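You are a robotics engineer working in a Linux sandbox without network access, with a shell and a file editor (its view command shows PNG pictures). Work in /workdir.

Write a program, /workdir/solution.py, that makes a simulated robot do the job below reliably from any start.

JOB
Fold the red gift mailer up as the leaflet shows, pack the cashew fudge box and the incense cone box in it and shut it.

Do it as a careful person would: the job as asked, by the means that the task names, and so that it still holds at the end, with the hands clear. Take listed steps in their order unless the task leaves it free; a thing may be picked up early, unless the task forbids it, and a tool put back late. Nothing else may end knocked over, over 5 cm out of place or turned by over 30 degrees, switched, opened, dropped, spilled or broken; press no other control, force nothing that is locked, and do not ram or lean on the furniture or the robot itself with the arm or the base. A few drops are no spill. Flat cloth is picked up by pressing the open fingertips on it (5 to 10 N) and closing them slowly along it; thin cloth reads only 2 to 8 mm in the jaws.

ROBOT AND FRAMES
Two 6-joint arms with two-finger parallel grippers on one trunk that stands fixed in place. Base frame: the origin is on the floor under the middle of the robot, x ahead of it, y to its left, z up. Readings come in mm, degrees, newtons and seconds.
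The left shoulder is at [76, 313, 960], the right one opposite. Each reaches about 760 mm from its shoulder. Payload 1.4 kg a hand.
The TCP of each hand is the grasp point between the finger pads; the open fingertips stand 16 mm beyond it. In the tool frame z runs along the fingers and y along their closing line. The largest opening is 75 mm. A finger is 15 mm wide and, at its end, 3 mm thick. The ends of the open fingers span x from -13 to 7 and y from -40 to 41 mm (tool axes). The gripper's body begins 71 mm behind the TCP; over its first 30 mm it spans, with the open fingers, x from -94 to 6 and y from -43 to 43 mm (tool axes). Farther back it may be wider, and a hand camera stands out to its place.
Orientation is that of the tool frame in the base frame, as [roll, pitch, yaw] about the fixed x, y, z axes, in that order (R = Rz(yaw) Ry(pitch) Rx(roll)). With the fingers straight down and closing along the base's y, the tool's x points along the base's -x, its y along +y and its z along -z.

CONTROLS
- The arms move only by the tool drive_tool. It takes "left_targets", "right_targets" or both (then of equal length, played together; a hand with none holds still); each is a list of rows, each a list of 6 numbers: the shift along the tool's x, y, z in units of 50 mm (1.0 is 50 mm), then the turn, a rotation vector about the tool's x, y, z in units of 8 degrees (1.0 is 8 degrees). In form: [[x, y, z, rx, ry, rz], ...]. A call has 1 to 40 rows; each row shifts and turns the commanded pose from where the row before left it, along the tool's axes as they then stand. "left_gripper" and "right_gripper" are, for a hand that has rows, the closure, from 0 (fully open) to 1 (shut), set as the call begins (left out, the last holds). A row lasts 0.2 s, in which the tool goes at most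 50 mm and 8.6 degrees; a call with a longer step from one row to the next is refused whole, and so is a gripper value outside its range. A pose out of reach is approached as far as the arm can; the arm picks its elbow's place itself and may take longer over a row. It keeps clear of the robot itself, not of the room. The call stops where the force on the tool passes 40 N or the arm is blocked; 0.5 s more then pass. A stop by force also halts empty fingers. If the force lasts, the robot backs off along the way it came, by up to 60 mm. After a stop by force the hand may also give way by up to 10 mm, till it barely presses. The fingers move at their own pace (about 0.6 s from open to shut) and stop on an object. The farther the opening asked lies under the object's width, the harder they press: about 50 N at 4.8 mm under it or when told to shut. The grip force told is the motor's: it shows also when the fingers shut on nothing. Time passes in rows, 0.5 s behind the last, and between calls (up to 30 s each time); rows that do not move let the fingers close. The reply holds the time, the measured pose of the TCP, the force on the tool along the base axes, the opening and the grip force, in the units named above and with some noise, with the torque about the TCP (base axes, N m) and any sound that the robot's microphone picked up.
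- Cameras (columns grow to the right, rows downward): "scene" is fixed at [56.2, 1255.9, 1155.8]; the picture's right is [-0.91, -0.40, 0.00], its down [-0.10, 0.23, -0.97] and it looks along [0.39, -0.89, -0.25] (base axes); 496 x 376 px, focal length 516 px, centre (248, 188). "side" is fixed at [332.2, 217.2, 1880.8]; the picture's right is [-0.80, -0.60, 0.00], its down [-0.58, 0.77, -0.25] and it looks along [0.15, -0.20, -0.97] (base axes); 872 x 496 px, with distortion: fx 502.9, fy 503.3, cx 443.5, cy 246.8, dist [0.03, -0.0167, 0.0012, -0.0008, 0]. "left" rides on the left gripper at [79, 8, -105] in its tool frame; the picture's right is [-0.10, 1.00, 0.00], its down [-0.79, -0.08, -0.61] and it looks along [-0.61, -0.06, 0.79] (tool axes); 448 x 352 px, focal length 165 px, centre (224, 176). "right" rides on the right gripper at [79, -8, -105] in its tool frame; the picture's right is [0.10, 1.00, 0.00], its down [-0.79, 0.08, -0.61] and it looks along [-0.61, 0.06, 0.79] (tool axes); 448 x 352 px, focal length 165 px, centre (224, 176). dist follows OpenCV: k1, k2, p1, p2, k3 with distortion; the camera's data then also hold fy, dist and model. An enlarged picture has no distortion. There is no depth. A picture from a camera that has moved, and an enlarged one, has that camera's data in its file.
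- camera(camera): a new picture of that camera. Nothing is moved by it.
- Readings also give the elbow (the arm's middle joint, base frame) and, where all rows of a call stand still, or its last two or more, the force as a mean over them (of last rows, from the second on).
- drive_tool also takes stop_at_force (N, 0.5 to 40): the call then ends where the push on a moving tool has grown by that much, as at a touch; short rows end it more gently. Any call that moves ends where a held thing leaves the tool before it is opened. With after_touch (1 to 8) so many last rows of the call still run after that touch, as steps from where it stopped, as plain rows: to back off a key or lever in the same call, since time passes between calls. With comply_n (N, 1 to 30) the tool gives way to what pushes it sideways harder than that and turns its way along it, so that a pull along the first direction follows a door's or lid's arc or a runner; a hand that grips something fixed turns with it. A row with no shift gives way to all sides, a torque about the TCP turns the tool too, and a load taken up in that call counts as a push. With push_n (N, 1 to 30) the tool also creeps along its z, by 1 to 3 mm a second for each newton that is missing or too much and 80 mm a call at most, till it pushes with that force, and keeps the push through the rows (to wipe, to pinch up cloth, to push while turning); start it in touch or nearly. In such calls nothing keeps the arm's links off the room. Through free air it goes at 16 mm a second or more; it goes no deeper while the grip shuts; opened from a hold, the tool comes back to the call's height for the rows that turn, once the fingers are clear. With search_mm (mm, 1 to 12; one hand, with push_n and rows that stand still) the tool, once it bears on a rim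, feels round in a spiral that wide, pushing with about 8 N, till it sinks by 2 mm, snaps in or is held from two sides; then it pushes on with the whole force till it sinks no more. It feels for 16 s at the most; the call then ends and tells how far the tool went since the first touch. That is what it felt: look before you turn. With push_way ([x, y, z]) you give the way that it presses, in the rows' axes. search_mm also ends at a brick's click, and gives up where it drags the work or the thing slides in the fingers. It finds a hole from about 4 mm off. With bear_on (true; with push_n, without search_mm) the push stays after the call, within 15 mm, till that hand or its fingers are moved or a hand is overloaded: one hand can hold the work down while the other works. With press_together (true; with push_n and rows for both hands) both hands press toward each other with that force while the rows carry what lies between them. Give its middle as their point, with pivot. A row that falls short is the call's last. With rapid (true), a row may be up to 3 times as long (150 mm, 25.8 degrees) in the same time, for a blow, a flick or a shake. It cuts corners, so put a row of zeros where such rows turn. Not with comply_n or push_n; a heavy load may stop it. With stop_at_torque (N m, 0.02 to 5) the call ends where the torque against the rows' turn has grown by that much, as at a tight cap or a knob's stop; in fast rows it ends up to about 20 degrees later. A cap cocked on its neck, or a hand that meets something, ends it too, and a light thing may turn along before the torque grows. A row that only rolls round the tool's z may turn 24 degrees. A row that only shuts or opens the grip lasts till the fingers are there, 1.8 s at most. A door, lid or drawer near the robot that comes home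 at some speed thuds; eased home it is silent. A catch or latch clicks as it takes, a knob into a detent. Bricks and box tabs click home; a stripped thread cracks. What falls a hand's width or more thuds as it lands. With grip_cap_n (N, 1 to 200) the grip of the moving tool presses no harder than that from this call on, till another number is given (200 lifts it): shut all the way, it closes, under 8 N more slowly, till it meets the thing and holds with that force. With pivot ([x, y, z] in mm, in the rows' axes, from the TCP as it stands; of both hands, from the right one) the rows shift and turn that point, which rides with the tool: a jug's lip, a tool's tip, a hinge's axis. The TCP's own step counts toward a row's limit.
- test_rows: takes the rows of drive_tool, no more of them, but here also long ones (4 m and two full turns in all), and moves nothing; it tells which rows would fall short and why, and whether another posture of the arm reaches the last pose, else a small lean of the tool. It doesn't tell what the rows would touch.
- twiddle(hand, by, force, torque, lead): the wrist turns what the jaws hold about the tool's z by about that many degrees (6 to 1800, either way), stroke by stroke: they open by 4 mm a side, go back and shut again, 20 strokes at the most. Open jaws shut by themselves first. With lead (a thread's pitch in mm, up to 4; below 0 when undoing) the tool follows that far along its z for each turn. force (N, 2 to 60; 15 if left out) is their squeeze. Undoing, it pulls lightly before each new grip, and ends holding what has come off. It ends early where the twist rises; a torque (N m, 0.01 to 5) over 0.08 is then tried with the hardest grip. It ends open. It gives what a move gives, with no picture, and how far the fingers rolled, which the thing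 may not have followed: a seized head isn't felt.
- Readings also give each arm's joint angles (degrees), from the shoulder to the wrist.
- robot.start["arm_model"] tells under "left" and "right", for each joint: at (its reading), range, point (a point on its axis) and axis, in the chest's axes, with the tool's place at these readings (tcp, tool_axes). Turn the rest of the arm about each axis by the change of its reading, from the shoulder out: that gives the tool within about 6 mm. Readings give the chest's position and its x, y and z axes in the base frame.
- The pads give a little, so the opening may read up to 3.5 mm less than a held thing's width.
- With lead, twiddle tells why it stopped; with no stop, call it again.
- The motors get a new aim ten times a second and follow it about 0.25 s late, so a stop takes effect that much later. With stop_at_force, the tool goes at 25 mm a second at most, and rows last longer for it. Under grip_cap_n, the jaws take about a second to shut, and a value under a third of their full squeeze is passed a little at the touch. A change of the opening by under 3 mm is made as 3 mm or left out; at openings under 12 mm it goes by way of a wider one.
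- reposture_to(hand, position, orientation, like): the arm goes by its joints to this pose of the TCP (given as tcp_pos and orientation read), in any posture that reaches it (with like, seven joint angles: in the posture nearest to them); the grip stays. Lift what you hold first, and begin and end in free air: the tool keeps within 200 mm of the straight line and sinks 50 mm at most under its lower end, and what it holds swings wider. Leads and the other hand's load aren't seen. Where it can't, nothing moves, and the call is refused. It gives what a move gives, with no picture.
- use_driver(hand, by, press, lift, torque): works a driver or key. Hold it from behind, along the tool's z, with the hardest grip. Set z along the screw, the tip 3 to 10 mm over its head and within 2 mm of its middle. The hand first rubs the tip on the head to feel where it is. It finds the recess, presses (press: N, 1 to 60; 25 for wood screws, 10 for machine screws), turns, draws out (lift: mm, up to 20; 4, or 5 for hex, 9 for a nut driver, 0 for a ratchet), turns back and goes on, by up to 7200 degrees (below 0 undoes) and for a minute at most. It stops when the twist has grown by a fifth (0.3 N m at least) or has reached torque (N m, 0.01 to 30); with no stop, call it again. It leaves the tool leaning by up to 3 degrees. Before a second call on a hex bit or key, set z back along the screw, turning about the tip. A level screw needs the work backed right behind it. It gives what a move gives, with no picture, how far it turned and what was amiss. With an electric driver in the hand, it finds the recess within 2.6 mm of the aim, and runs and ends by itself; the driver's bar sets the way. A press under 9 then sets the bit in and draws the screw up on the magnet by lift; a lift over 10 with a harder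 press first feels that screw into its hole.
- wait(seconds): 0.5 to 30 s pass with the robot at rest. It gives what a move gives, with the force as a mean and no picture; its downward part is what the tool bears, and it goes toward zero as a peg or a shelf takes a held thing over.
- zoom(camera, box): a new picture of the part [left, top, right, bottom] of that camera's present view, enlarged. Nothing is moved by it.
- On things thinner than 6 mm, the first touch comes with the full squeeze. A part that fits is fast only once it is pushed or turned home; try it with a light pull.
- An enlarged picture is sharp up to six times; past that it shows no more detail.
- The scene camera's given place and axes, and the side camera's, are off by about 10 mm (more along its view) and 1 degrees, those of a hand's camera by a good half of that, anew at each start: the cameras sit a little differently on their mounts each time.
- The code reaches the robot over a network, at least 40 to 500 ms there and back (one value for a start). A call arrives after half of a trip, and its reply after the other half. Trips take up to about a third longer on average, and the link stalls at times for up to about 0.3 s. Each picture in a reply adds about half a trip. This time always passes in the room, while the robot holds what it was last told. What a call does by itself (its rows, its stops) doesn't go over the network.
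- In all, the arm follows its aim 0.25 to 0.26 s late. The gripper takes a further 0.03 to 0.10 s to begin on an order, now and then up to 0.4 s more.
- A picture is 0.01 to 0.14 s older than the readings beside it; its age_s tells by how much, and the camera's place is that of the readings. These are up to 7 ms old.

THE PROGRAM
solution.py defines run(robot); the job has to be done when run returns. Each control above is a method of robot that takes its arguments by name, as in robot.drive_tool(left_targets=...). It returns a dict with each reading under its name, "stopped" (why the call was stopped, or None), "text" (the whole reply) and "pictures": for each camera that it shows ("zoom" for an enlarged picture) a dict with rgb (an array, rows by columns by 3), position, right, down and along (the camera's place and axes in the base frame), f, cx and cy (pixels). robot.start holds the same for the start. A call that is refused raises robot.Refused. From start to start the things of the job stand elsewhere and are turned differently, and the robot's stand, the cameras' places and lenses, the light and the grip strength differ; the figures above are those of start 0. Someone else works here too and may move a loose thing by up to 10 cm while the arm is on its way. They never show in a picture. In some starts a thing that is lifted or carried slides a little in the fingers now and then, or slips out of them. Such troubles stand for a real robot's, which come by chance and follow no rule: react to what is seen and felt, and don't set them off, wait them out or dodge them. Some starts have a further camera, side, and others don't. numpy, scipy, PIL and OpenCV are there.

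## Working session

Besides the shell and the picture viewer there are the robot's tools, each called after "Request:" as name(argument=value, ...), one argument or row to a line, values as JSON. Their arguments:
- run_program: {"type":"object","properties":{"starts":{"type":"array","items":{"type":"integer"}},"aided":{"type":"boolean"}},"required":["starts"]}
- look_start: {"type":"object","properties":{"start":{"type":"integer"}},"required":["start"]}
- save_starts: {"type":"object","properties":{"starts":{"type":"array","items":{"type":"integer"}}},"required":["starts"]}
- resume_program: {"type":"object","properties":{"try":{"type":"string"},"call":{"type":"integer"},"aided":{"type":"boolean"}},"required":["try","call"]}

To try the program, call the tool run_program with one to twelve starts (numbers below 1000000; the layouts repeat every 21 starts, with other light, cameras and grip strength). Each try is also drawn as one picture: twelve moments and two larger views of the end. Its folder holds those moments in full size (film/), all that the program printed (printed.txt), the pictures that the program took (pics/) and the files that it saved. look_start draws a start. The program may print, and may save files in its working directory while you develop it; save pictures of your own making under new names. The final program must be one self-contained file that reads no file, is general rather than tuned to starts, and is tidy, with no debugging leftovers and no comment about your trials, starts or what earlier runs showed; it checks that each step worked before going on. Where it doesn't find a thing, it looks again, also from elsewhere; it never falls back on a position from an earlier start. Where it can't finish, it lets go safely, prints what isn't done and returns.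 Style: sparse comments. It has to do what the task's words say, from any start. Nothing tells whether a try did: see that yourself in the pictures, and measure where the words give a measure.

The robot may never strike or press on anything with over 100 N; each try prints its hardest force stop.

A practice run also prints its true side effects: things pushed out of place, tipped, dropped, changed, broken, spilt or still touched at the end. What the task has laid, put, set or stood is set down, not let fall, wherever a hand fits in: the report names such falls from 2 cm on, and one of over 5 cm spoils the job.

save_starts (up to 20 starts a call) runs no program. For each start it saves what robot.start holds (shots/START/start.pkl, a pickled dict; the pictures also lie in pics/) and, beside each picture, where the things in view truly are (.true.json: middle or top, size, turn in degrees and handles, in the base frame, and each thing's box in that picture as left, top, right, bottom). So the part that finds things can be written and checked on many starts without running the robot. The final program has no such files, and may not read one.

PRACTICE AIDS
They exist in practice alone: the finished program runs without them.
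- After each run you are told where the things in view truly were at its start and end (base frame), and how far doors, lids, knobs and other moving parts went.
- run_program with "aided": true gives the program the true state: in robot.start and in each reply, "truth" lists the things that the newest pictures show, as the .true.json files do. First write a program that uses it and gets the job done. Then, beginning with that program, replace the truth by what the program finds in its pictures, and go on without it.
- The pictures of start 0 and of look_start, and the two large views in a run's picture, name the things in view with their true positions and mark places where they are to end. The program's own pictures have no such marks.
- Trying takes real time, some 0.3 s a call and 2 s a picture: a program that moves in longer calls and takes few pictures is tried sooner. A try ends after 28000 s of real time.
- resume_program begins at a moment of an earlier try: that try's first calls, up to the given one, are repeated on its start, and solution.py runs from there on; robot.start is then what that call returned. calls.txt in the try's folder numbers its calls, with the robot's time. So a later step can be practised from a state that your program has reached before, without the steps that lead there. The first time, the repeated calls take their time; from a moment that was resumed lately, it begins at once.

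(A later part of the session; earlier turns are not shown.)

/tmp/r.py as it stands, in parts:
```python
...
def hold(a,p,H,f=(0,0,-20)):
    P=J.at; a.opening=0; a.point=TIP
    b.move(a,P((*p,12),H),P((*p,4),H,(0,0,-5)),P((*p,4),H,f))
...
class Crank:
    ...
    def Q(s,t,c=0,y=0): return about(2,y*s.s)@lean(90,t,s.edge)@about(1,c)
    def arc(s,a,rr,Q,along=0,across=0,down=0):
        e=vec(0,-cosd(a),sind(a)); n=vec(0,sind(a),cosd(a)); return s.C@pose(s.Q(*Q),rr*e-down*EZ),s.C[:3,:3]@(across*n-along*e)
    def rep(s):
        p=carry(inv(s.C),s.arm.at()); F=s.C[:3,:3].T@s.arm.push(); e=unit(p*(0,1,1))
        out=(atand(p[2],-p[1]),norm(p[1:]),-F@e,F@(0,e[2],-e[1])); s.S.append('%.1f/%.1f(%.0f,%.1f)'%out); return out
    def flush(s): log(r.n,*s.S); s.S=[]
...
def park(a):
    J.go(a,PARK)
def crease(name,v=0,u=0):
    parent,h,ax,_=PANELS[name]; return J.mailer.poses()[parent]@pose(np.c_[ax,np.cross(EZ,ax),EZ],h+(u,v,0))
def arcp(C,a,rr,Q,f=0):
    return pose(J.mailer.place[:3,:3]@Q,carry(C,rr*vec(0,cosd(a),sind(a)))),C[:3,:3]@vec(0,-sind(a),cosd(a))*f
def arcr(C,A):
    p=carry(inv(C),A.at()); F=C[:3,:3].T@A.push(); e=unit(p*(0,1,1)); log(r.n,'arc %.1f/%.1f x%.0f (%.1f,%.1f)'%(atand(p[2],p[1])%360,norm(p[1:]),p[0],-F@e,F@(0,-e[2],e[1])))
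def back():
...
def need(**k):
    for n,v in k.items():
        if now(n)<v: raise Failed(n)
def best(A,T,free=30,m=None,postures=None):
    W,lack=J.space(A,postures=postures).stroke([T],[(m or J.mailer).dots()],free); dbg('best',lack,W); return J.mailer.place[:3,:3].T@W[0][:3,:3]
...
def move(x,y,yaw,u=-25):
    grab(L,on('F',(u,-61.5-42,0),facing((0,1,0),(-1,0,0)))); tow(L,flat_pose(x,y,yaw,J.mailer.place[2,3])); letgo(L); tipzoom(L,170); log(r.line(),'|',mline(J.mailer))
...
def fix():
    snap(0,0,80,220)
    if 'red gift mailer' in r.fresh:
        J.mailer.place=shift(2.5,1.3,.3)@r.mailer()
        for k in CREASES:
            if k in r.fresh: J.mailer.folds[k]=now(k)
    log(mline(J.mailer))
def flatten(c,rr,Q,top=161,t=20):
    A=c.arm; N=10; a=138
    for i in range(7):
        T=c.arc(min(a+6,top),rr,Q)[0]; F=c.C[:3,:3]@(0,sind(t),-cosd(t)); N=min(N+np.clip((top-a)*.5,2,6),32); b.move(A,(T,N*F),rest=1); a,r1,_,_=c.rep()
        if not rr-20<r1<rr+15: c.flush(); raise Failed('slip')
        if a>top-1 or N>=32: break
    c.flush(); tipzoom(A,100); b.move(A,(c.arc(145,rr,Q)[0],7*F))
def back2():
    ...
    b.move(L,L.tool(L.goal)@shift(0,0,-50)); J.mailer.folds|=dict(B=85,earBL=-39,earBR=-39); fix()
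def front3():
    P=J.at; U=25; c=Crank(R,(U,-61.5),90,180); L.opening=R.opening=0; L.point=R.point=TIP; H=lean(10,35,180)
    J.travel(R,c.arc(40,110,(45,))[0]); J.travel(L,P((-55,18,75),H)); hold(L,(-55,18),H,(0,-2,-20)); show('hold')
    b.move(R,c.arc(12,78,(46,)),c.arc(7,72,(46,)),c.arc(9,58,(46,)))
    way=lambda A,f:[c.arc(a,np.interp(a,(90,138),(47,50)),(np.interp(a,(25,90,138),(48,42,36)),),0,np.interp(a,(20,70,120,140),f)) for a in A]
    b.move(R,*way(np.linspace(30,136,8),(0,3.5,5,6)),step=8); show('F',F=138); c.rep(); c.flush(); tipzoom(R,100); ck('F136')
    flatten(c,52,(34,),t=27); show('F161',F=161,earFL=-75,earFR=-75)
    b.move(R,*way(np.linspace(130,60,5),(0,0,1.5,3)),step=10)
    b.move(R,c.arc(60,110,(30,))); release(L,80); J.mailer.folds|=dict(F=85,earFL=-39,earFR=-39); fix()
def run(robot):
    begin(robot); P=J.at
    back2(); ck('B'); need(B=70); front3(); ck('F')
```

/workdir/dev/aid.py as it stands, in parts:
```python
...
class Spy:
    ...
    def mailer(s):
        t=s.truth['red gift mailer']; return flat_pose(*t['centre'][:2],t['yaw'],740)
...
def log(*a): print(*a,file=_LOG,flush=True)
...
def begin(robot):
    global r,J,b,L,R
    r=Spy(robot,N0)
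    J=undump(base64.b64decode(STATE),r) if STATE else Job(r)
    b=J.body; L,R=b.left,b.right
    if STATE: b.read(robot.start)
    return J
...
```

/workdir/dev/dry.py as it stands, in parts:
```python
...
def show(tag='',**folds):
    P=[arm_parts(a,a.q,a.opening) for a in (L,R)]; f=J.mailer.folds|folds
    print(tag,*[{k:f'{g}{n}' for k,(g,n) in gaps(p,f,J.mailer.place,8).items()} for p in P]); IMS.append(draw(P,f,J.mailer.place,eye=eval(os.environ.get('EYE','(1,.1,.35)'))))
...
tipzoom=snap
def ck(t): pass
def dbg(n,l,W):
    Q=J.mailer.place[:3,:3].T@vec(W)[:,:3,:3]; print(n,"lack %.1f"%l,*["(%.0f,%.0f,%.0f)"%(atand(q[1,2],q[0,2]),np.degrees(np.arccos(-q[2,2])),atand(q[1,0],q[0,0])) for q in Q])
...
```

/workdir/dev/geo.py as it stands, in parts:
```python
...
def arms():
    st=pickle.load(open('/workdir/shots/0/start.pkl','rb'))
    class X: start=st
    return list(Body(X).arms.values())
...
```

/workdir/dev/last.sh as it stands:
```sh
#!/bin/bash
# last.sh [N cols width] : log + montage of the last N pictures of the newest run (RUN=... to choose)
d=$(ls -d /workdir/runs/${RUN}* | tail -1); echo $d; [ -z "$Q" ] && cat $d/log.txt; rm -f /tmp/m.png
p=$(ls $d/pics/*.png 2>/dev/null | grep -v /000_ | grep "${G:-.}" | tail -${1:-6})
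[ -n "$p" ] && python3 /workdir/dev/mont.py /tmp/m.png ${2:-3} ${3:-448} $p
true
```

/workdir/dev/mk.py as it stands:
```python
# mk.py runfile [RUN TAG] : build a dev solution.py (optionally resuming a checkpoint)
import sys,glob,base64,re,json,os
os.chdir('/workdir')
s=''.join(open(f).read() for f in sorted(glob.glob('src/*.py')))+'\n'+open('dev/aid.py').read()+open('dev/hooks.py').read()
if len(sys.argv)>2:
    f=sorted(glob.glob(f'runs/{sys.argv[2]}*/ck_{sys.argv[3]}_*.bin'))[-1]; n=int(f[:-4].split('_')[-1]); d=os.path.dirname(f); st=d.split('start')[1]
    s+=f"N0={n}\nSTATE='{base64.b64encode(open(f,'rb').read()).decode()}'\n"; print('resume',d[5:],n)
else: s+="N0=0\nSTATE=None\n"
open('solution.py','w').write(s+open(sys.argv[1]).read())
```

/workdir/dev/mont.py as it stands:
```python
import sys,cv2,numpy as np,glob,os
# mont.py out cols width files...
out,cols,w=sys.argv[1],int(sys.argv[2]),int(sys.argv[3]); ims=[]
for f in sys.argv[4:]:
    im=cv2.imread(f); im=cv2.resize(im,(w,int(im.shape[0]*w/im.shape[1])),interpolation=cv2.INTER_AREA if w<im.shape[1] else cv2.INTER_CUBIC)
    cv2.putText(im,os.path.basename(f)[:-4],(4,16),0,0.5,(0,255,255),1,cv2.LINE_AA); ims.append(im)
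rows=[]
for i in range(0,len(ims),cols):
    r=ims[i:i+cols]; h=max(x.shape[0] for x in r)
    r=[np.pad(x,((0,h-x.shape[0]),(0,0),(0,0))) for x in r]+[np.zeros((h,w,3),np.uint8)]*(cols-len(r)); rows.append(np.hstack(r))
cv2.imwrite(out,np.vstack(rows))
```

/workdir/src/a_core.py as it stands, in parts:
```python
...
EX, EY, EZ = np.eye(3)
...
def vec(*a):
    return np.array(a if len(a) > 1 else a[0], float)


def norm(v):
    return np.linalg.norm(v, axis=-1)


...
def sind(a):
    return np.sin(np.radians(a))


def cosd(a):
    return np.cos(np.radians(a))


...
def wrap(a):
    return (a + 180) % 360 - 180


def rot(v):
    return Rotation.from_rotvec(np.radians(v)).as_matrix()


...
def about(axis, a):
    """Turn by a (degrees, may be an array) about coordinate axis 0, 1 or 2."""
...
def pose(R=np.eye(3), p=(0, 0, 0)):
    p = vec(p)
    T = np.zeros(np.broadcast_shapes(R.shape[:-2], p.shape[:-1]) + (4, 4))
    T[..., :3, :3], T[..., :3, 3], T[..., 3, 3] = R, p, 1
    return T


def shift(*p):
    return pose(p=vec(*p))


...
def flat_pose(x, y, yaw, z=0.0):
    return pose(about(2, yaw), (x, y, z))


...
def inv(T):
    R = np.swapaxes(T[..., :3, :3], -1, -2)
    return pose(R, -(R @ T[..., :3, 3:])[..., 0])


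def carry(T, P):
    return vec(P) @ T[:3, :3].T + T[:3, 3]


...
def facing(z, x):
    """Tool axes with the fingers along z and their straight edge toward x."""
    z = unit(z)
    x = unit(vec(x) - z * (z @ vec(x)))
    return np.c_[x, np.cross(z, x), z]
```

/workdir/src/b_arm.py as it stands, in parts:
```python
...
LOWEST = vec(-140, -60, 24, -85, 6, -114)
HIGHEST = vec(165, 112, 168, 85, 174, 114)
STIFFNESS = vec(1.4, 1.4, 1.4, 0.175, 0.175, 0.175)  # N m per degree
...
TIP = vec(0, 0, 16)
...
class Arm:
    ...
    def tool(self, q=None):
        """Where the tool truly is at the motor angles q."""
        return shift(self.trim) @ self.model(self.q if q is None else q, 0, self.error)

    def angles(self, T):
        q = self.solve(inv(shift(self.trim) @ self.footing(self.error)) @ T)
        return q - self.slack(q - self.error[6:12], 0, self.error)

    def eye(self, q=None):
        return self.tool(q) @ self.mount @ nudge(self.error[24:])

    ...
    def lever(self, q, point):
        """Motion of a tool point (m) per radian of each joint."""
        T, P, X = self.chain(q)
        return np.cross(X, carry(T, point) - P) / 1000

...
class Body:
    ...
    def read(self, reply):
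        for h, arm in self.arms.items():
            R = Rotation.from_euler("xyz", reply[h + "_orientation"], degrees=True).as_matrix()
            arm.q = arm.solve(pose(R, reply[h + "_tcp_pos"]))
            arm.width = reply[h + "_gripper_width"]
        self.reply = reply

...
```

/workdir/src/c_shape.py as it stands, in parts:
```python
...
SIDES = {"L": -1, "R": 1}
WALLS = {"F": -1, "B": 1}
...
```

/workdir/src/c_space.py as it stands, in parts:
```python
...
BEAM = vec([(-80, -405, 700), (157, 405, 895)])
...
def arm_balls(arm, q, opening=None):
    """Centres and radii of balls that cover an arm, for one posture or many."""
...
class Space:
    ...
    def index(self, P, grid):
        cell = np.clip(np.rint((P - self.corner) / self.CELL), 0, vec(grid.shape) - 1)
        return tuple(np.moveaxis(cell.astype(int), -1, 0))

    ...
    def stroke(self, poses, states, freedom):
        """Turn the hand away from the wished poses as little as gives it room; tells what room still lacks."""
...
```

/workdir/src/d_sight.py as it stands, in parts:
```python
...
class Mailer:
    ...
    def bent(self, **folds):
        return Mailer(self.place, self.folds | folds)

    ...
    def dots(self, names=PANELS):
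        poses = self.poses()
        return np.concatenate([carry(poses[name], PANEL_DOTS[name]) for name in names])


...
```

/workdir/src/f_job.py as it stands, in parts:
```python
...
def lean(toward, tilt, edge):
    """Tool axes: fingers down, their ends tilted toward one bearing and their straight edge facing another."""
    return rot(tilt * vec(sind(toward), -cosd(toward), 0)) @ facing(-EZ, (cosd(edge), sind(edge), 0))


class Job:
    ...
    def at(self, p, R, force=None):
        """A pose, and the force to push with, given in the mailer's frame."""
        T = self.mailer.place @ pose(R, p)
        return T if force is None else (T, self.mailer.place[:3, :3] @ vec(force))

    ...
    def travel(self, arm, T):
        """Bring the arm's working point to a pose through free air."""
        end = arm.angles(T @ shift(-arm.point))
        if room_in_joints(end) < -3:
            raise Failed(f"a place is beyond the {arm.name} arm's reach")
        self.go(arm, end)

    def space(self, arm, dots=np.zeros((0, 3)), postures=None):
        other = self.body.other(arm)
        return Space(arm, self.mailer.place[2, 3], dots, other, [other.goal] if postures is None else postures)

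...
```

```bash
cd /workdir; cat > dev/opt.py <<'EOF'
# offline tuning of poses: opt(fn, name=(lo,hi),...) ; fn(**p) -> (place, [ (folds, [(arm,point,Q,opening,force[,toolpoint])...]) ...])
import glob
exec(''.join(open(f).read() for f in sorted(glob.glob('/workdir/src/*.py')))); exec(open('/workdir/dev/geo.py').read())
L,R=arms(); _T={}
def tree(f):
    k=tuple(sorted(f.items()))
    if k not in _T: _T[k]=cKDTree(Mailer(np.eye(4),f).dots())
    return _T[k]
TRAYS=np.array([(x,y,762) for x in range(270,560,10) for y in range(-200,40,10) if y<25-(x-316)*.16])
_tray=cKDTree(TRAYS)
def margins(place,scenes):
    out={}; I=inv(place)
    for i,(f,hs) in enumerate(scenes):
        B=[]
        for a,p,Q,o,F,*pt in hs:
            pt=vec(pt[0]) if pt else TIP; q=a.angles(place@pose(Q,p)@shift(-pt)); n=f'{i}{a.name[0]}'
            lag=a.lever(q,pt)@(place[:3,:3]@vec(F))/STIFFNESS
            m=np.minimum(q-LOWEST-(0,0,10,0,0,0),HIGHEST-q); m=np.minimum(m,np.minimum(q+lag-LOWEST,HIGHEST-q-lag)+4); out[n+'J%d'%(m.argmin()+1)]=m.min()-7; out[n+'lag']=2*(15-abs(lag).max())
            P,r=arm_balls(a,q,o); B.append((P,r)); need=np.interp(r,(3.5,5,6,10,14),(-30,-14,-6,2,8))
            c=tree(f).query(carry(I,P))[0]-1.5-r-need; out[n+'card%g'%r[c.argmin()]]=c.min()
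            out[n+'table']=(P[:,2]-740-r-need).min(); out[n+'beam']=(norm(P-np.clip(P,*BEAM))-r).min()-18; out[n+'tray']=(_tray.query(P)[0]-r).min()-6
        if len(B)>1: out[f'{i}gap']=(norm(B[0][0][:,None]-B[1][0])-B[0][1][:,None]-B[1][1]).min()-30
    return out
def opt(fn,it=14,n=50,seed=0,**rg):
    ks=list(rg); lo,hi=vec([rg[k] if np.ndim(rg[k]) else (rg[k],)*2 for k in ks]).T; rng=np.random.default_rng(seed)
    def sc(x):
        m=vec(list(margins(*fn(**dict(zip(ks,x)))).values())); return m.min()-3*np.log(np.exp(-(m-m.min())/3).sum())
    X=rng.uniform(lo,hi,(3*n,len(ks))); S=vec([sc(x) for x in X])
    for i in range(it):
        o=np.argsort(-S)[:n//3]; X,S=X[o],S[o]; Y=np.clip(X[rng.integers(0,5,n)]+.8*(X[rng.integers(0,len(X),n)]-X[rng.integers(0,len(X),n)])+rng.normal(size=(n,len(ks)))*(hi-lo)*.02,lo,hi)
        X=np.r_[X,Y]; S=np.r_[S,[sc(y) for y in Y]]
    x=X[S.argmax()].round(); m=margins(*fn(**dict(zip(ks,x)))); print(' '.join(f'{k}={v:.0f}' for k,v in zip(ks,x)),'|',' '.join(f'{k}:{m[k]:.0f}' for k in sorted(m,key=m.get)[:6]),flush=True)
def M(x,y,yaw): return flat_pose(x,y,yaw,740)
EOF
cat > /tmp/o.py <<'EOF'
exec(open('/workdir/dev/opt.py').read())
def f(U,t,c,hu,hv,ht,hw,he):
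    H=(L,(hu,hv,4),lean(hw,ht,he),0,(0,0,-20)); S=[]
    for a,tt,F in ((30,48,(0,0,0)),(95,42,(0,4,0)),(135,t+2,(0,4,-4)),(161,t,(0,11,-24))):
        e=-75*(a>150); S.append((dict(B=95,F=a,earFL=e,earFR=e,earBL=-39,earBR=-39),[H,(R,(U,-61.5-50*cosd(a-3),1.5+50*sind(a-3)),lean(90,tt,180)@about(1,c),0,F)]))
    return M(433,189,-4),S
opt(f,U=(-65,20),t=(28,42),c=(-20,20),hu=(-70,0),hv=(14,35),ht=(0,40),hw=(-90,90),he=(90,270))
EOF
time python3 /tmp/o.py
```

```text
U=11 t=40 c=-7 hu=-52 hv=35 ht=40 hw=-87 he=212 | 0lcard10:-8 1lcard10:-8 2lcard10:-8 3lcard10:-8 0llag:2 1llag:2
real	0m11.455s
user	0m11.592s
sys	0m0.056s
```

```bash
cd /workdir && sed -i 's/hw=(-90,90),he=(90,270))/hw=(-15,60),he=(130,270),it=30)/' /tmp/o.py; export OMP_NUM_THREADS=1; (python3 /tmp/o.py &  sed 's/M(433,189,-4)/M(425,175,-15)/' /tmp/o.py > /tmp/o2.py; python3 /tmp/o2.py; wait)
```

```text
U=5 t=42 c=7 hu=-70 hv=14 ht=28 hw=20 he=180 | 3lcard14:-7 3rcard13:-4 3gap:-2 2lcard13:-1 0lcard14:-0 1lcard14:-0
U=13 t=42 c=2 hu=-62 hv=14 ht=31 hw=17 he=180 | 3lcard14:-5 3rcard13:-5 2lcard13:-2 3gap:-2 0lcard14:-1 1lcard14:-1
```

```bash
cd /workdir && cat > /tmp/o.py <<'EOF'
exec(open('/workdir/dev/opt.py').read())
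def f(U,t,t2,c,hu,hv,ht,hw,he):
    H=(L,(hu,hv,4),lean(hw,ht,he),0,(0,0,-20)); S=[]
    for a,tt,F in ((30,48,(0,0,0)),(95,t2,(0,4,0)),(122,t2,(0,4,-4)),(161,t,(0,9,-26))):
        e=-75*(a>150); S.append((dict(B=95,F=a,earFL=e,earFR=e,earBL=-39,earBR=-39),[H]*(a<130)+[(R,(U,-61.5-50*cosd(a-3),1.5+50*sind(a-3)),lean(90,tt,180)@about(1,c),0,F)]))
    return M(433,189,-4),S
opt(f,U=(-65,0),t=(24,34),t2=(38,52),c=(-20,20),hu=(-70,0),hv=(0,30),ht=(0,35),hw=(-15,60),he=(130,270),it=30)
EOF
python3 /tmp/o.py
```

```text
U=-1 t=34 t2=52 c=-4 hu=-70 hv=12 ht=30 hw=19 he=180 | 2lcard13:-1 0lcard14:2 1lcard14:2 2gap:4 0rcard6:9 3rlag:10
```

```bash
cd /workdir && python3 - <<'EOF'
s=open('dev/y1.py').read()
i=s.index('def front3')
s=s[:i]+'''def front3():
    P=J.at; U=-8; c=Crank(R,(U,-61.5),90,180); L.opening=R.opening=0; L.point=R.point=TIP; H=lean(19,28,180)
    J.travel(R,c.arc(40,110,(45,))[0]); J.travel(L,P((-66,13,75),H)); hold(L,(-66,13),H,(0,-2,-20)); show('hold')
    b.move(R,c.arc(12,78,(48,)),c.arc(7,72,(48,)),c.arc(9,58,(48,)))
    b.move(R,*[c.arc(a,47,(51,-4),max(a-90,0)/20,np.interp(a,(20,70,120),(0,3.5,5))) for a in np.linspace(30,122,7)],step=8); show('F',F=124); c.rep(); c.flush(); tipzoom(R,100); ck('F122')
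    T=L.tool()@shift(TIP); b.move(L,(T,-14*EZ),T,P((-90,12,70),H),P((-170,5,120),lean(19,10,180))); c.rep()
    b.move(R,c.arc(135,51,(38,-4),2.5,6),step=6); c.rep()
    flatten(c,52,(34,-4)); show('F161',F=161,earFL=-75,earFR=-75)
    b.move(R,*[c.arc(a,50,(40,-4),(a-85)/25,(a-85)/14) for a in (130,115,100,85)],c.arc(60,55,(40,)),step=6)
    b.move(R,c.arc(60,110,(30,))); J.mailer.folds|=dict(F=85,earFL=-39,earFR=-39); fix()
'''
open('dev/y1.py','w').write(s)
EOF
cat dev/y1.py > /tmp/r.py; cat >> /tmp/r.py <<'EOF'
def run(robot):
    begin(robot); P=J.at
    back2(); ck('B'); need(B=70); front3(); ck('F')
EOF
python3 dev/mk.py /tmp/r.py 042 F1; EYE='(1,-.3,.35)' python3 dev/dry.py | cut -c1-170
```

```text
resume 042_start28 79
hold:1022<back2:1191<run:1214 LAG right [ 1.  6.  3. 14. 12. -5.] 144 25
B135 {'B': '-1f0', 'lid': '4f0'} {'table': '2f0', 'base': '-1f0', 'F': '-2plate'}
out {} {}
B161 {} {}
hold {'table': '0f0', 'base': '-1f0'} {}
F {'table': '0f0', 'base': '-1f0', 'F': '4f2', 'earFL': '5f2'} {'F': '0f0'}
front3:1207<run:1214 room 29 l3 | arms 16 cam BEAM | table 37 f2
F161 {} {}
dry ok
```

Request:
resume_program(
  try="042_start28",
  call=79,
  aided=true,
)

```text
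start 28: the program crashed; ended at 310 s after 42 calls; force stops 0; side effects: gift box front is still touched; picture: runs/054_start28/film.png
truly, at the start (base frame, mm): red gift mailer middle [498.0, 224.0, 741.0], turned -60.0 degrees; cashew fudge box middle [391.0, -28.0, 753.0], turned 169.0 degrees; red gift mailer inside top [502.0, 226.0, 743.0], turned -60.0 degrees; incense cone box middle [376.0, -120.0, 752.0], turned 174.0 degrees; red gift mailer left front ear middle [355.0, 288.0, 741.0], turned to -0.0 degrees (shut 90.0, open 0.0); red gift mailer front wall middle [418.0, 177.0, 741.0], turned to 0.0 degrees (shut 90.0, open 0.0); red gift mailer left outer wall middle [431.0, 341.0, 741.0], turned to 0.0 degrees (shut 90.0, open 0.0); red gift mailer left wall top middle [413.0, 371.0, 741.0], turned to 0.0 degrees (shut 90.0, open 0.0); red gift mailer left inner wall middle [396.0, 400.0, 741.0], turned to 0.0 degrees (shut 90.0, open 0.0); red gift mailer left back ear middle [514.0, 380.0, 741.0], turned to 0.0 degrees (shut 90.0, open 0.0); red gift mailer right front ear middle [483.0, 67.0, 741.0], turned to -0.0 degrees (shut 90.0, open 0.0); red gift mailer back wall middle [579.0, 270.0, 741.0], turned to -0.0 degrees (shut 90.0, open 0.0); red gift mailer right outer wall middle [566.0, 107.0, 741.0], turned to 0.0 degrees (shut 90.0, open 0.0); red gift mailer right wall top middle [583.0, 77.0, 741.0], turned to 0.0 degrees (shut 90.0, open 0.0); gold gift tray middle [384.0, -72.0, 746.0], turned 171.0 degrees; red gift mailer left lid wing middle [601.0, 416.0, 741.0], turned to 0.0 degrees (shut 90.0, open 0.0)
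truly, at the end (base frame, mm): red gift mailer middle [433.0, 247.0, 741.0], turned -1.0 degrees; cashew fudge box middle [391.0, -28.0, 753.0], turned 169.0 degrees; red gift mailer inside top [433.0, 251.0, 743.0], turned -1.0 degrees; incense cone box middle [376.0, -120.0, 752.0], turned 174.0 degrees; red gift mailer front wall middle [432.0, 163.0, 763.0], turned to 44.5 degrees (shut 90.0, open 0.0); red gift mailer left front ear middle [305.0, 165.0, 763.0], turned to 0.0 degrees (shut 90.0, open 0.0); red gift mailer left lid wing middle [319.0, 313.0, 865.0], turned to 0.0 degrees (shut 90.0, open 0.0); red gift mailer left wall top middle [263.0, 249.0, 742.0], turned to 0.2 degrees (shut 90.0, open 0.0); red gift mailer left inner wall middle [229.0, 250.0, 742.0], turned to -0.0 degrees (shut 90.0, open 0.0); red gift mailer left outer wall middle [298.0, 249.0, 742.0], turned to 0.0 degrees (shut 90.0, open 0.0); red gift mailer right front ear middle [559.0, 162.0, 763.0], turned to 0.0 degrees (shut 90.0, open 0.0); red gift mailer left back ear middle [311.0, 326.0, 771.0], turned to -32.5 degrees (shut 90.0, open 0.0); red gift mailer back wall middle [434.0, 309.0, 773.0], turned to 88.2 degrees (shut 90.0, open 0.0); red gift mailer right outer wall middle [568.0, 244.0, 742.0], turned to 0.0 degrees (shut 90.0, open 0.0); red gift mailer lid middle [434.0, 311.0, 864.0], turned to 0.7 degrees (shut 90.0, open 0.0); gold gift tray middle [384.0, -72.0, 746.0], turned 171.0 degrees
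truly, parts that move: red gift mailer left front ear turns from 90 (shut) to 0 (open) degrees: -0 at the start, -0 to -0 on the way, 0 at the end; red gift mailer front wall turns from 90 (shut) to 0 (open) degrees: 0 at the start, 0 to 68.2 on the way, 44.5 at the end; red gift mailer left outer wall turns from 90 (shut) to 0 (open) degrees: 0 at the start, 0 to 0.7 on the way, 0 at the end; red gift mailer left wall top turns from 90 (shut) to 0 (open) degrees: 0 at the start, 0 to 0.2 on the way, 0.2 at the end; red gift mailer left inner wall turns from 90 (shut) to 0 (open) degrees: 0 at the start, 0 to 0 on the way, -0 at the end; red gift mailer left back ear turns from 90 (shut) to 0 (open) degrees: 0 at the start, -60.8 to 0 on the way, -32.5 at the end; red gift mailer right front ear turns from 90 (shut) to 0 (open) degrees: -0 at the start, -0 to -0 on the way, 0 at the end; red gift mailer back wall turns from 90 (shut) to 0 (open) degrees: -0 at the start, -0 to 156.2 on the way, 88.2 at the end
Traceback (most recent call last):
  File "solution.py", line 1214, in run
    back2(); ck('B'); need(B=70); front3(); ck('F')
                                  ~~~~~~^^
  File "solution.py", line 1209, in front3
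    flatten(c,52,(34,-4)); show('F161',F=161,earFL=-75,earFR=-75)
    ~~~~~~~^^^^^^^^^^^^^^
  File "solution.py", line 1186, in flatten
    if not rr-20<r1<rr+15: c.flush(); raise Failed('slip')
                                      ^^^^^^^^^^^^^^^^^^^^
<run_path>.Failed: slip
```

```bash
cd /workdir && G=zoom dev/last.sh 6 3 330
```

```text
/workdir/runs/054_start28
83 fit [432.  190.7 740.3] -3.9 F=16 q=0.84
M[432, 187, 742] -4 t0 F=17
92 tip F=16.6 B=4.6 lid=4.3 tuck=0.8 outerL=0.6 outerR=0.7
92 -0.4/236.7(5,-2.6) 3.1/236.4(5,0.5) 3.6/237.4(5,-1.7) 3.3/236.0(5,2.1) 3.0/236.6(5,2.8) 3.7/224.8(2,2.5)
93 68.0/220.3(-0,1.1)
== ck Bup 95 54s
98 97.4/63.5(2,3.0) 125.5/64.0(2,2.6)
99 tip F=16.6 B=128.1 lid=1.0 tuck=1.4
== ck B131 99 76s
106 125.1/61.7(1,1.9) 135.9/59.2(3,6.1) 142.9/58.9(6,17.0) 149.2/58.7(5,22.4) 154.8/58.3(3,29.3) 161.3/58.1(-0,31.9)
107 tip F=16.6 B=156.2 lid=1.0 tuck=1.4 earBL=-51.1 earBR=-51.1
111 snap F=16 B=93 lid=1 tuck=1 earBL=-35 earBR=-35
[432.5 186.3 740.3] -4.0 F=16 B=93 earBL=-35 earBR=-35
== ck B 111 111s
117 91.1/9.3(2,6.1)
118 tip F=62.4 B=92.5 lid=0.7 earBL=-35.0
== ck F122 118 136s
121 143.4/19.2(-1,-3.0) 161.7/30.7(2,-0.9) -174.0/23.1(-6,10.9)
```

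View /tmp/m.png

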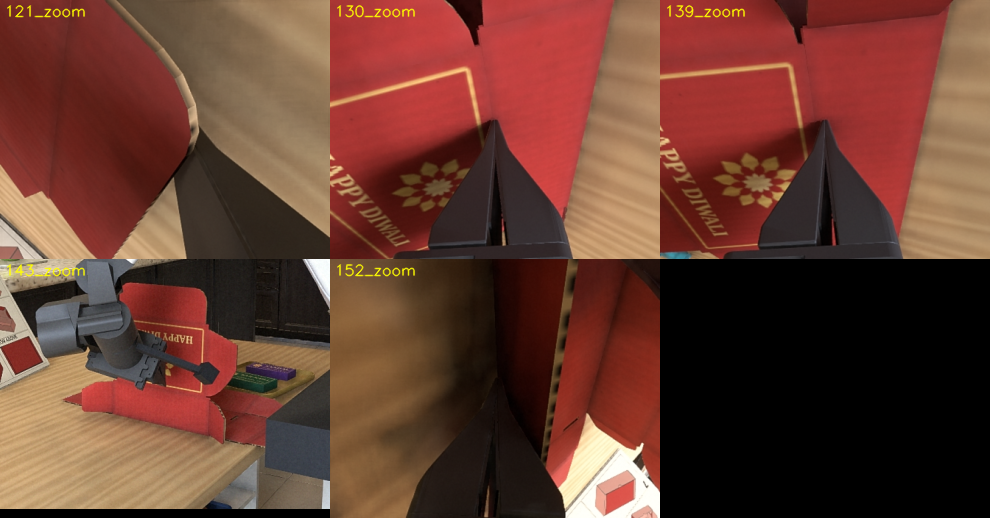

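```bash
cd /workdir; python3 - <<'EOF'
s=open('dev/y1.py').read()
s=s.replace("b.move(R,*[c.arc(a,47,(51,-4),max(a-90,0)/20,np.interp(a,(20,70,120),(0,3.5,5))) for a in np.linspace(30,122,7)],step=8); show('F',F=124); c.rep(); c.flush(); tipzoom(R,100); ck('F122')",
"b.move(R,c.arc(10,50,(51,-4))); crank(c,np.linspace(28,122,6),47,lambda a:(51,-4),4.5); show('F',F=124); tipzoom(R,100); ck('F122'); need(F=110)")
s+='''def crank(c,A,rr,Q,f,most=11):
    for a in A:
        for i in range(3):
            b.move(c.arm,c.arc(a,rr,Q(a),max(a-90,0)/20,f),step=7); am,rm,_,_=c.rep(); f=np.clip(f+.15*np.radians(a-am)*rr,0,most); c.S.append('f%.1f'%f)
            if a-am<15: break
    c.flush()
'''
open('dev/y1.py','w').write(s)
EOF
cat dev/y1.py > /tmp/r.py; cat >> /tmp/r.py <<'EOF'
def run(robot):
    begin(robot); P=J.at
    front3(); ck('F'); need(F=75); park(R); move(400,270,-85,-35); fix(); ck('P2')
EOF
python3 dev/mk.py /tmp/r.py 054 B; EYE='(1,-.3,.35)' python3 dev/dry.py | cut -c1-170
```

```text
resume 054_start28 111
hold {'table': '0f0', 'base': '-1f0'} {}
F {'table': '0f0', 'base': '-1f0', 'F': '4f2', 'earFL': '5f2'} {'F': '0f0'}
front3:1207<run:1220 room 29 l3 | arms 15 cam BEAM | table 37 f2
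F161 {'tuck': '3plate'} {}
dry ok
```

```bash
cd /workdir && python3 - <<'EOF'
import json,glob
for d in sorted(glob.glob('shots/*'),key=lambda s:int(s.split('/')[1]))[:20]:
    T={}
    for f in glob.glob(d+'/pics/*.true.json')+glob.glob(d+'/*.true.json'):
        j=json.load(open(f)); j=j if isinstance(j,list) else j.get('things',j)
        for t in j: T[t['name']]=t
    print(d[6:],*[f"{k[:9]}:{[int(x) for x in t.get('centre',t.get('top'))[:2]]}/{t['yaw']:.0f}" for k,t in T.items() if not k.startswith('red gift mailer ')])
EOF
```

```text
0 red gift :[498, 226]/-86 cashew fu:[460, -269]/-88 incense c:[553, -263]/-83 gold gift:[505, -266]/-86
1 red gift :[571, 233]/50 cashew fu:[582, -180]/-15 incense c:[602, -90]/-10Traceback (most recent call last):
  File "<stdin>", line 7, in <module>
KeyError: 'yaw'
```

```bash
cd /workdir && cat >> dev/y1.py <<'EOF'
def ear2(A,name,top=160,reps=1):
    s=SIDES[name[-1]]; w=WALLS[name[-2]]; C=crease(name,w*(61.5+13)); A.opening=0; A.point=TIP; a0=J.mailer.folds[name]
    Q=lambda a:lean(90+90*s,38,-90)@about(1,np.interp(a,(0,120),(-22,8) if w<0 else (5,-35)))
    an=np.r_[-99,np.linspace(a0-25,top,10)]
    W,lack=J.space(A).stroke([shift(0,0,10)@arcp(C,a0-25,72,Q(a))[0] if a<-98 else arcp(C,a,45,Q(a))[0] for a in an],[J.mailer.bent(**{name:max(a+14,a0)}).dots() for a in an],35); log(name,'lack',lack); dbg(name,lack,W)
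    F=[arcp(C,a,47,Q(a),np.interp(a,(a0-10,20,160),(0,1.5,2)))[1]-EZ*(a>60)*1 for a in an]
    J.travel(A,W[0]); show(name); k=1
    for i in range(reps):
        b.move(A,*list(zip(W,F))[k:7],step=10); arcr(C,A); tipzoom(A,120)
        b.move(A,*list(zip(W,F))[7:],step=10); arcr(C,A); tipzoom(A,120); k=6
        if not i: show('top',**{name:top+7})
        b.move(A,*W[-2:4:-1],step=16)
    b.move(A,W[5]@shift(0,0,-60)); J.mailer.folds[name]=80; tipzoom(A,150)
def holdR(u=45):
    R.opening=0; R.point=TIP; H=best(R,J.at((u,0,4),lean(160,40,-60))); J.travel(R,J.at((u,0,80),H)); hold(R,(u,0),H,(0,0,-15)); show('holdR')
EOF
cat dev/y1.py > /tmp/r.py; cat >> /tmp/r.py <<'EOF'
def run(robot):
    begin(robot); P=J.at
    front3(); ck('F'); need(F=75); park(R); move(395,292,-88,-35); fix(); ck('P2')
    park(L); holdR(); ear2(L,'earFL'); ear2(L,'earBL'); ck('earsL')
EOF
python3 dev/mk.py /tmp/r.py 054 B; EYE='(1,-.3,.35)' python3 dev/dry.py | cut -c1-210
```

```text
resume 054_start28 111
hold {'table': '0f0', 'base': '-1f0'} {}
F {'table': '0f0', 'base': '-1f0', 'F': '4f2', 'earFL': '5f2'} {'F': '0f0'}
front3:1207<run:1235 room 29 l3 | arms 15 cam BEAM | table 37 f2
F161 {'tuck': '3plate'} {}
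best lack 8.0 (135,45,-89)
hold:1022<holdR:1232<run:1236 LAG right [-0.  5.  5. 14.  1. -2.] 148 25
holdR {} {'table': '-1f0', 'base': '-2f0', 'lid': '-1f2', 'wingR': '-1f2', 'earFR': '6stalk'}
earFL lack 6.4 (26,59,-72) (29,64,-67) (29,64,-67) (38,60,-64) (36,58,-66) (29,56,-71) (22,54,-75) (16,59,-77) (21,64,-75) (18,63,-76) (2,65,-93)
earFL {} {'table': '-1f0', 'base': '-2f0', 'lid': '-1f2', 'wingR': '-1f2', 'earFR': '6stalk'}
ear2:1226<run:1236 room 25 l4 | arms 54 cam BEAM | table 5 plate
ear2:1227<run:1236 room 9 l4 | arms 81 cam BEAM | table 5 j5
top {'F': '5f3', 'earFL': '-2f0', 'outerL': '4plate', 'table': '5j5', 'innerL': '1j5'} {'table': '-1f0', 'base': '-2f0', 'lid': '-1f2', 'wingR': '-1f2', 'earFR': '6stalk'}
ear2:1229<run:1236 room 15 l4 | arms 76 cam BEAM | table 10 plate
earBL lack 14.8 (30,18,-103) (-5,16,-111) (-27,13,-113) (-21,18,-94) (7,39,-78) (20,41,-73) (25,47,-68) (23,58,-70) (20,59,-72) (34,63,-56) (35,65,-57)
earBL {} {'table': '-1f0', 'base': '-2f0', 'lid': '-1f2', 'wingR': '-1f2', 'earFR': '6stalk'}
ear2:1227<run:1236 room 19 l5 | arms 85 cam BEAM | table 6 plate
top {'B': '-4f1', 'earBL': '-3f1', 'earFL': '1cam', 'table': '6plate', 'wingL': '-2plate', 'outerL': '2plate', 'topL': '6plate', 'F': '-1cam'} {'table': '-1f0', 'base': '-2f0', 'lid': '-1f2', 'wingR': '-1f2', '
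ear2:1229<run:1236 room 20 l5 | arms 85 cam BEAM | table 7 plate
dry ok
```

```bash
cd /workdir && cat >> dev/opt.py <<'EOF'
def scan(place,a,p,f,o=0,F=(0,0,0),pt=TIP,others=(),edges=range(-180,180,15),tmax=55,slackc=(-30,-3,-1,4,8)):
    """margin over (tilt_u, tilt_v, edge) grid"""
    G=vec([(x,y,e) for x in range(-tmax,tmax+1,5) for y in range(-tmax,tmax+1,5) if np.hypot(x,y)<=tmax for e in edges])
    Q=rot(np.c_[G[:,1],-G[:,0],0*G[:,0]])@about(2,G[:,2])@facing(-EZ,EX)
    q=a.angles(place@pose(Q,p)@shift(-vec(pt))); m=np.minimum(q-LOWEST-(0,0,10,0,0,0),HIGHEST-q).min(-1)-7; k=m>-15; G,q,m=G[k],q[k],m[k]
    P,r=arm_balls(a,q,o); need=np.interp(r,(3.5,5,6,10,14),slackc)
    ms=[m,(tree(f).query(carry(inv(place),P),distance_upper_bound=75)[0]-1.5-r-need).min(-1),(P[...,2]-740-r-need).min(-1),(norm(P-np.clip(P,*BEAM))-r).min(-1)-18]
    for O,ro in others: ms.append(np.min([(norm(P-c)-r-x).min(-1) for c,x in zip(O,ro)],0)-30)
    return G,np.min(ms,0)
def tl(x,y,e): return rot((y,-x,0))@about(2,e)@facing(-EZ,EX)
def chain_best(scans,w=.004,cap=3):
    tot=0*scans[0][1]; back=[]; G0=None
    for G,m in scans:
        k=np.argsort(-m)[:700]; G,m=G[k],m[k]; c=np.maximum(cap-m,0)**2+.001*(G[:,0]**2+G[:,1]**2)
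        if G0 is None: tot=c; back.append((G,m,None))
        else: D=tot[None]+w*(wrap(G[:,None]-G0[None])**2).sum(-1); back.append((G,m,D.argmin(1))); tot=D.min(1)+c
        G0=G
    i=tot.argmin(); out=[]
    for G,m,bk in back[::-1]:
        out.append('(%d,%d,%d):%.0f'%(*G[i],m[i])); i=bk[i] if bk is not None else 0
    return ' '.join(out[::-1])
EOF
cat > /tmp/o.py <<'EOF'
exec(open('/workdir/dev/opt.py').read())
import sys
pl=M(395,292,-88) if sys.argv[1]=='L' else M(385,292,-98)
for name in ('earF'+sys.argv[1],'earB'+sys.argv[1]):
    s=SIDES[name[-1]]; w=WALLS[name[-2]]; A=L if s<0 else R; S=[]
    for a in (-62,-20,30,80,115,148):
        f=dict(F=90,B=90,earFL=-37,earFR=-37,earBL=-37,earBR=-37)|({'earF'+name[-1]:75} if w>0 else {})|{name:max(a+9,-37)}
        S.append(scan(pl,A,(s*(99.9+46*cosd(a)),w*(61.5-46*sind(a)),16),f))
    print(name,chain_best(S))
f=dict(F=90,B=90,earFL=-37,earFR=-37,earBL=-37,earBR=-37)
for u in (40,75): print('hold',u,chain_best([scan(pl,L if s>0 else R,(-s*u,0,4),f,slackc=(-30,-14,-6,4,8))],cap=10))
EOF
export OMP_NUM_THREADS=1; time (python3 /tmp/o.py L & python3 /tmp/o.py R; wait)
```

```text
earFR (-25,15,0):3 (-30,20,0):2 (-40,15,0):2 (-45,5,-15):3 (-45,0,-15):4 (-50,-10,-15):1
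earBR (-50,-10,-90):1 (-50,-15,-75):1 (-50,-15,-45):5 (-45,10,0):3 (-30,5,30):2 (-30,20,0):0
hold 40 (0,30,-90):2
hold 75 (35,20,-45):10
earFL (5,15,15):5 (5,20,15):4 (10,15,15):4 (15,5,15):4 (20,-5,15):3 (25,-15,15):3
earBL (0,-10,-15):3 (25,40,-15):-1 (35,10,-15):3 (20,10,-15):2 (0,20,-15):0 (-15,30,0):5
hold 40 (-40,0,30):1
hold 75 (-35,20,-135):10
real	0m18.843s
user	0m29.075s
sys	0m0.777s
```

```bash
cd /workdir && cat > /tmp/o.py <<'EOF'
exec(open('/workdir/dev/opt.py').read())
import sys
pl=M(395,292,-88) if sys.argv[1]=='L' else M(385,292,-98)
for name in ('earB'+sys.argv[1],):
    s=SIDES[name[-1]]; w=WALLS[name[-2]]; A=L if s<0 else R; S=[]
    for a,rr in ((-62,75),(-62,47),(-40,47),(-20,47),(5,47),(30,47),(55,47),(80,47),(115,47),(148,47)):
        f=dict(F=90,B=90,earFL=-37,earFR=-37,earBL=-37,earBR=-37)|({'earF'+name[-1]:75} if w>0 else {})|{name:max(a+11,-37)}
        S.append(scan(pl,A,(s*(99.9+rr*cosd(a)),w*(61.5-rr*sind(a)),17),f))
    print(name,chain_best(S,.01))
EOF
export OMP_NUM_THREADS=1; (python3 /tmp/o.py L & python3 /tmp/o.py R; wait)
```

```text
earBR (-50,-5,-90):5 (-50,-10,-90):2 (-50,-15,-90):-0 (-45,-15,-75):4 (-45,-15,-60):7 (-50,-15,-45):5 (-45,20,-15):1 (-40,10,0):2 (-30,10,15):2 (-30,20,0):1
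earBL (-10,-5,-15):8 (-10,-10,-15):5 (-15,-15,-15):1 (15,-10,0):-1 (20,-10,15):4 (25,10,0):2 (15,10,0):3 (5,10,0):1 (0,15,0):1 (-10,30,0):2
```

```bash
cd /workdir && python3 - <<'EOF'
s=open('dev/y1.py').read()
s=s[:s.index('def ear2')]+'''def tl(x,y,e): return rot((y,-x,0))@about(2,e)@facing(-EZ,EX)
EARS={'earFL':[(-62,5,18,0),(30,10,15,0),(80,17,5,0),(150,25,-15,5)],
 'earBL':[(-62,5,-6,-75),(-20,24,-5,-80),(20,27,0,-70),(80,15,12,-10),(115,3,18,0),(150,-10,32,0)],
 'earFR':[(-62,-25,15,0),(30,-40,15,0),(80,-45,5,-15),(150,-50,-10,-15)],
 'earBR':[(-62,-50,-10,-90),(-20,-45,-15,-75),(20,-48,-10,-55),(80,-40,10,-5),(115,-32,14,5),(150,-30,24,0)]}
def ear2(A,name,top=150,reps=1):
    s=SIDES[name[-1]]; w=WALLS[name[-2]]; C=crease(name,w*(61.5+15)); A.opening=0; A.point=TIP; a0=J.mailer.folds[name]; K=vec(EARS[name])
    W=lambda a,rr=46,f=1:arcp(C,a,rr,tl(*[np.interp(a,K[:,0],k) for k in K.T[1:]]),f*np.interp(a,(a0-10,20,160),(0,1.5,2)))
    J.travel(A,shift(0,0,25)@W(a0-25,75)[0]); show(name); b.move(A,*[W(a) for a in np.linspace(a0-25,0,4)],step=10); show('0',**{name:10}); tipzoom(A,120); lo=20
    for i in range(reps):
        b.move(A,*[W(a) for a in np.linspace(lo,100,5)],step=10); arcr(C,A); tipzoom(A,120); lo=60
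        b.move(A,*[(W(a)[0],W(a)[1]-EZ) for a in np.linspace(115,top,3)],step=8); arcr(C,A); tipzoom(A,120)
        if not i: show('top',**{name:top+9})
        b.move(A,*[W(a,46,.3) for a in np.linspace(top-15,45,5)],step=14)
    b.move(A,shift(0,0,70)@W(45,55)[0]); J.mailer.folds[name]=80; tipzoom(A,150)
def holdR():
    R.opening=0; R.point=TIP; H=tl(-38,20,-135); J.travel(R,J.at((70,0,80),H)); hold(R,(70,0),H,(-3,1,-15)); show('holdR')
'''
open('dev/y1.py','w').write(s)
EOF
cat dev/y1.py > /tmp/r.py; cat >> /tmp/r.py <<'EOF'
def run(robot):
    begin(robot); P=J.at
    front3(); ck('F'); need(F=75); park(R); move(385,292,-85,-35); fix(); ck('P2')
    park(L); holdR(); ear2(L,'earFL'); ear2(L,'earBL'); ck('earsL')
EOF
python3 dev/mk.py /tmp/r.py 054 B; EYE='(1,-.3,.35)' python3 dev/dry.py | cut -c1-210
```

```text
resume 054_start28 111
hold {'table': '0f0', 'base': '-1f0'} {}
F {'table': '0f0', 'base': '-1f0', 'F': '4f2', 'earFL': '5f2'} {'F': '0f0'}
front3:1207<run:1237 room 29 l3 | arms 15 cam BEAM | table 37 f2
F161 {'tuck': '3plate'} {}
holdR {} {'table': '1f0', 'base': '-1f0', 'outerR': '6f0'}
go:931<travel:924<ear2:1226<run:1238 room 15 l3 | arms 18 plate BEAM | table 12 plate
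earFL {} {'table': '1f0', 'base': '-1f0', 'outerR': '6f0'}
0 {'earFL': '2f0'} {'table': '1f0', 'base': '-1f0', 'outerR': '6f0'}
top {'earFL': '1f0'} {'table': '1f0', 'base': '-1f0', 'outerR': '6f0'}Traceback (most recent call last):
  File "/workdir/dev/dry.py", line 45, in <module>
    try: run(Fake()); print('dry ok')
         ~~~^^^^^^^^
  File "solution", line 1238, in run
  File "solution", line 1226, in ear2
  File "solution", line 923, in travel
Failed: a place is beyond the left arm's reach
```

```bash
cd /workdir && sed -i "s/'earBL':\[(-62,5,-6,-75),(-20,24,-5,-80),(20,27,0,-70)/'earBL':[(-62,-8,-3,-50),(-20,22,4,-70),(20,27,6,-70)/" dev/y1.py; cat dev/y1.py > /tmp/r.py; cat >> /tmp/r.py <<'EOF'
def run(robot):
    begin(robot); P=J.at
    front3(); ck('F'); need(F=75); park(R); move(378,292,-85,-35); fix(); ck('P2')
    park(L); holdR(); ear2(L,'earFL'); ear2(L,'earBL'); ck('earsL')
EOF
python3 dev/mk.py /tmp/r.py 054 B; EYE='(1,-.3,.35)' python3 dev/dry.py | cut -c1-150 | tail -n +5
```

```text
resume 054_start28 111
holdR {} {'table': '1f0', 'base': '-1f0', 'outerR': '6f0'}
go:931<travel:924<ear2:1226<run:1238 room 14 l3 | arms 12 plate BEAM | table 12 plate
earFL {} {'table': '1f0', 'base': '-1f0', 'outerR': '6f0'}
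ear2:1226<run:1238 room 14 l3 | arms 17 plate BEAM | table 12 plate
0 {'earFL': '2f0'} {'table': '1f0', 'base': '-1f0', 'outerR': '6f0'}
top {'earFL': '1f0'} {'table': '1f0', 'base': '-1f0', 'outerR': '6f0'}
earBL {'lid': '-10cam', 'tuck': '-8cam', 'wingL': '3cam'} {'table': '1f0', 'base': '-1f0', 'outerR': '6f0'}
0 {'earBL': '-1f0', 'wingL': '3plate'} {'table': '1f0', 'base': '-1f0', 'outerR': '6f0'}
top {'earBL': '0f0', 'earFL': '0plate'} {'table': '1f0', 'base': '-1f0', 'outerR': '6f0'}
dry ok
```

```bash
cd /workdir && sed -i "s/'earBL':\[(-62,-8,-3,-50),(-20,22,4,-70),(20,27,6,-70)/'earBL':[(-62,24,0,-100),(-20,27,0,-90),(20,29,4,-75)/; s/W(a0-25,75)/W(a0-27,52)/" dev/y1.py; cat dev/y1.py > /tmp/r.py; cat >> /tmp/r.py <<'EOF'
def run(robot):
    begin(robot); P=J.at
    front3(); ck('F'); need(F=75); park(R); move(380,290,-84,-35); fix(); ck('P2')
    park(L); holdR(); ear2(L,'earFL'); ear2(L,'earBL'); ck('earsL')
EOF
python3 dev/mk.py /tmp/r.py 054 B; EYE='(1,-.3,.35)' python3 dev/dry.py | cut -c1-150 | tail -n +5
```

```text
resume 054_start28 111
holdR {} {'table': '1f0', 'base': '-1f0', 'outerR': '6f0'}
earFL {'earFL': '7f0'} {'table': '1f0', 'base': '-1f0', 'outerR': '6f0'}
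0 {'earFL': '2f0'} {'table': '1f0', 'base': '-1f0', 'outerR': '6f0'}
top {'earFL': '1f0'} {'table': '1f0', 'base': '-1f0', 'outerR': '6f0'}
earBL {} {'table': '1f0', 'base': '-1f0', 'outerR': '6f0'}
0 {'earBL': '0f0', 'wingL': '2plate'} {'table': '1f0', 'base': '-1f0', 'outerR': '6f0'}
top {'earBL': '0f0', 'earFL': '0plate'} {'table': '1f0', 'base': '-1f0', 'outerR': '6f0'}
dry ok
```

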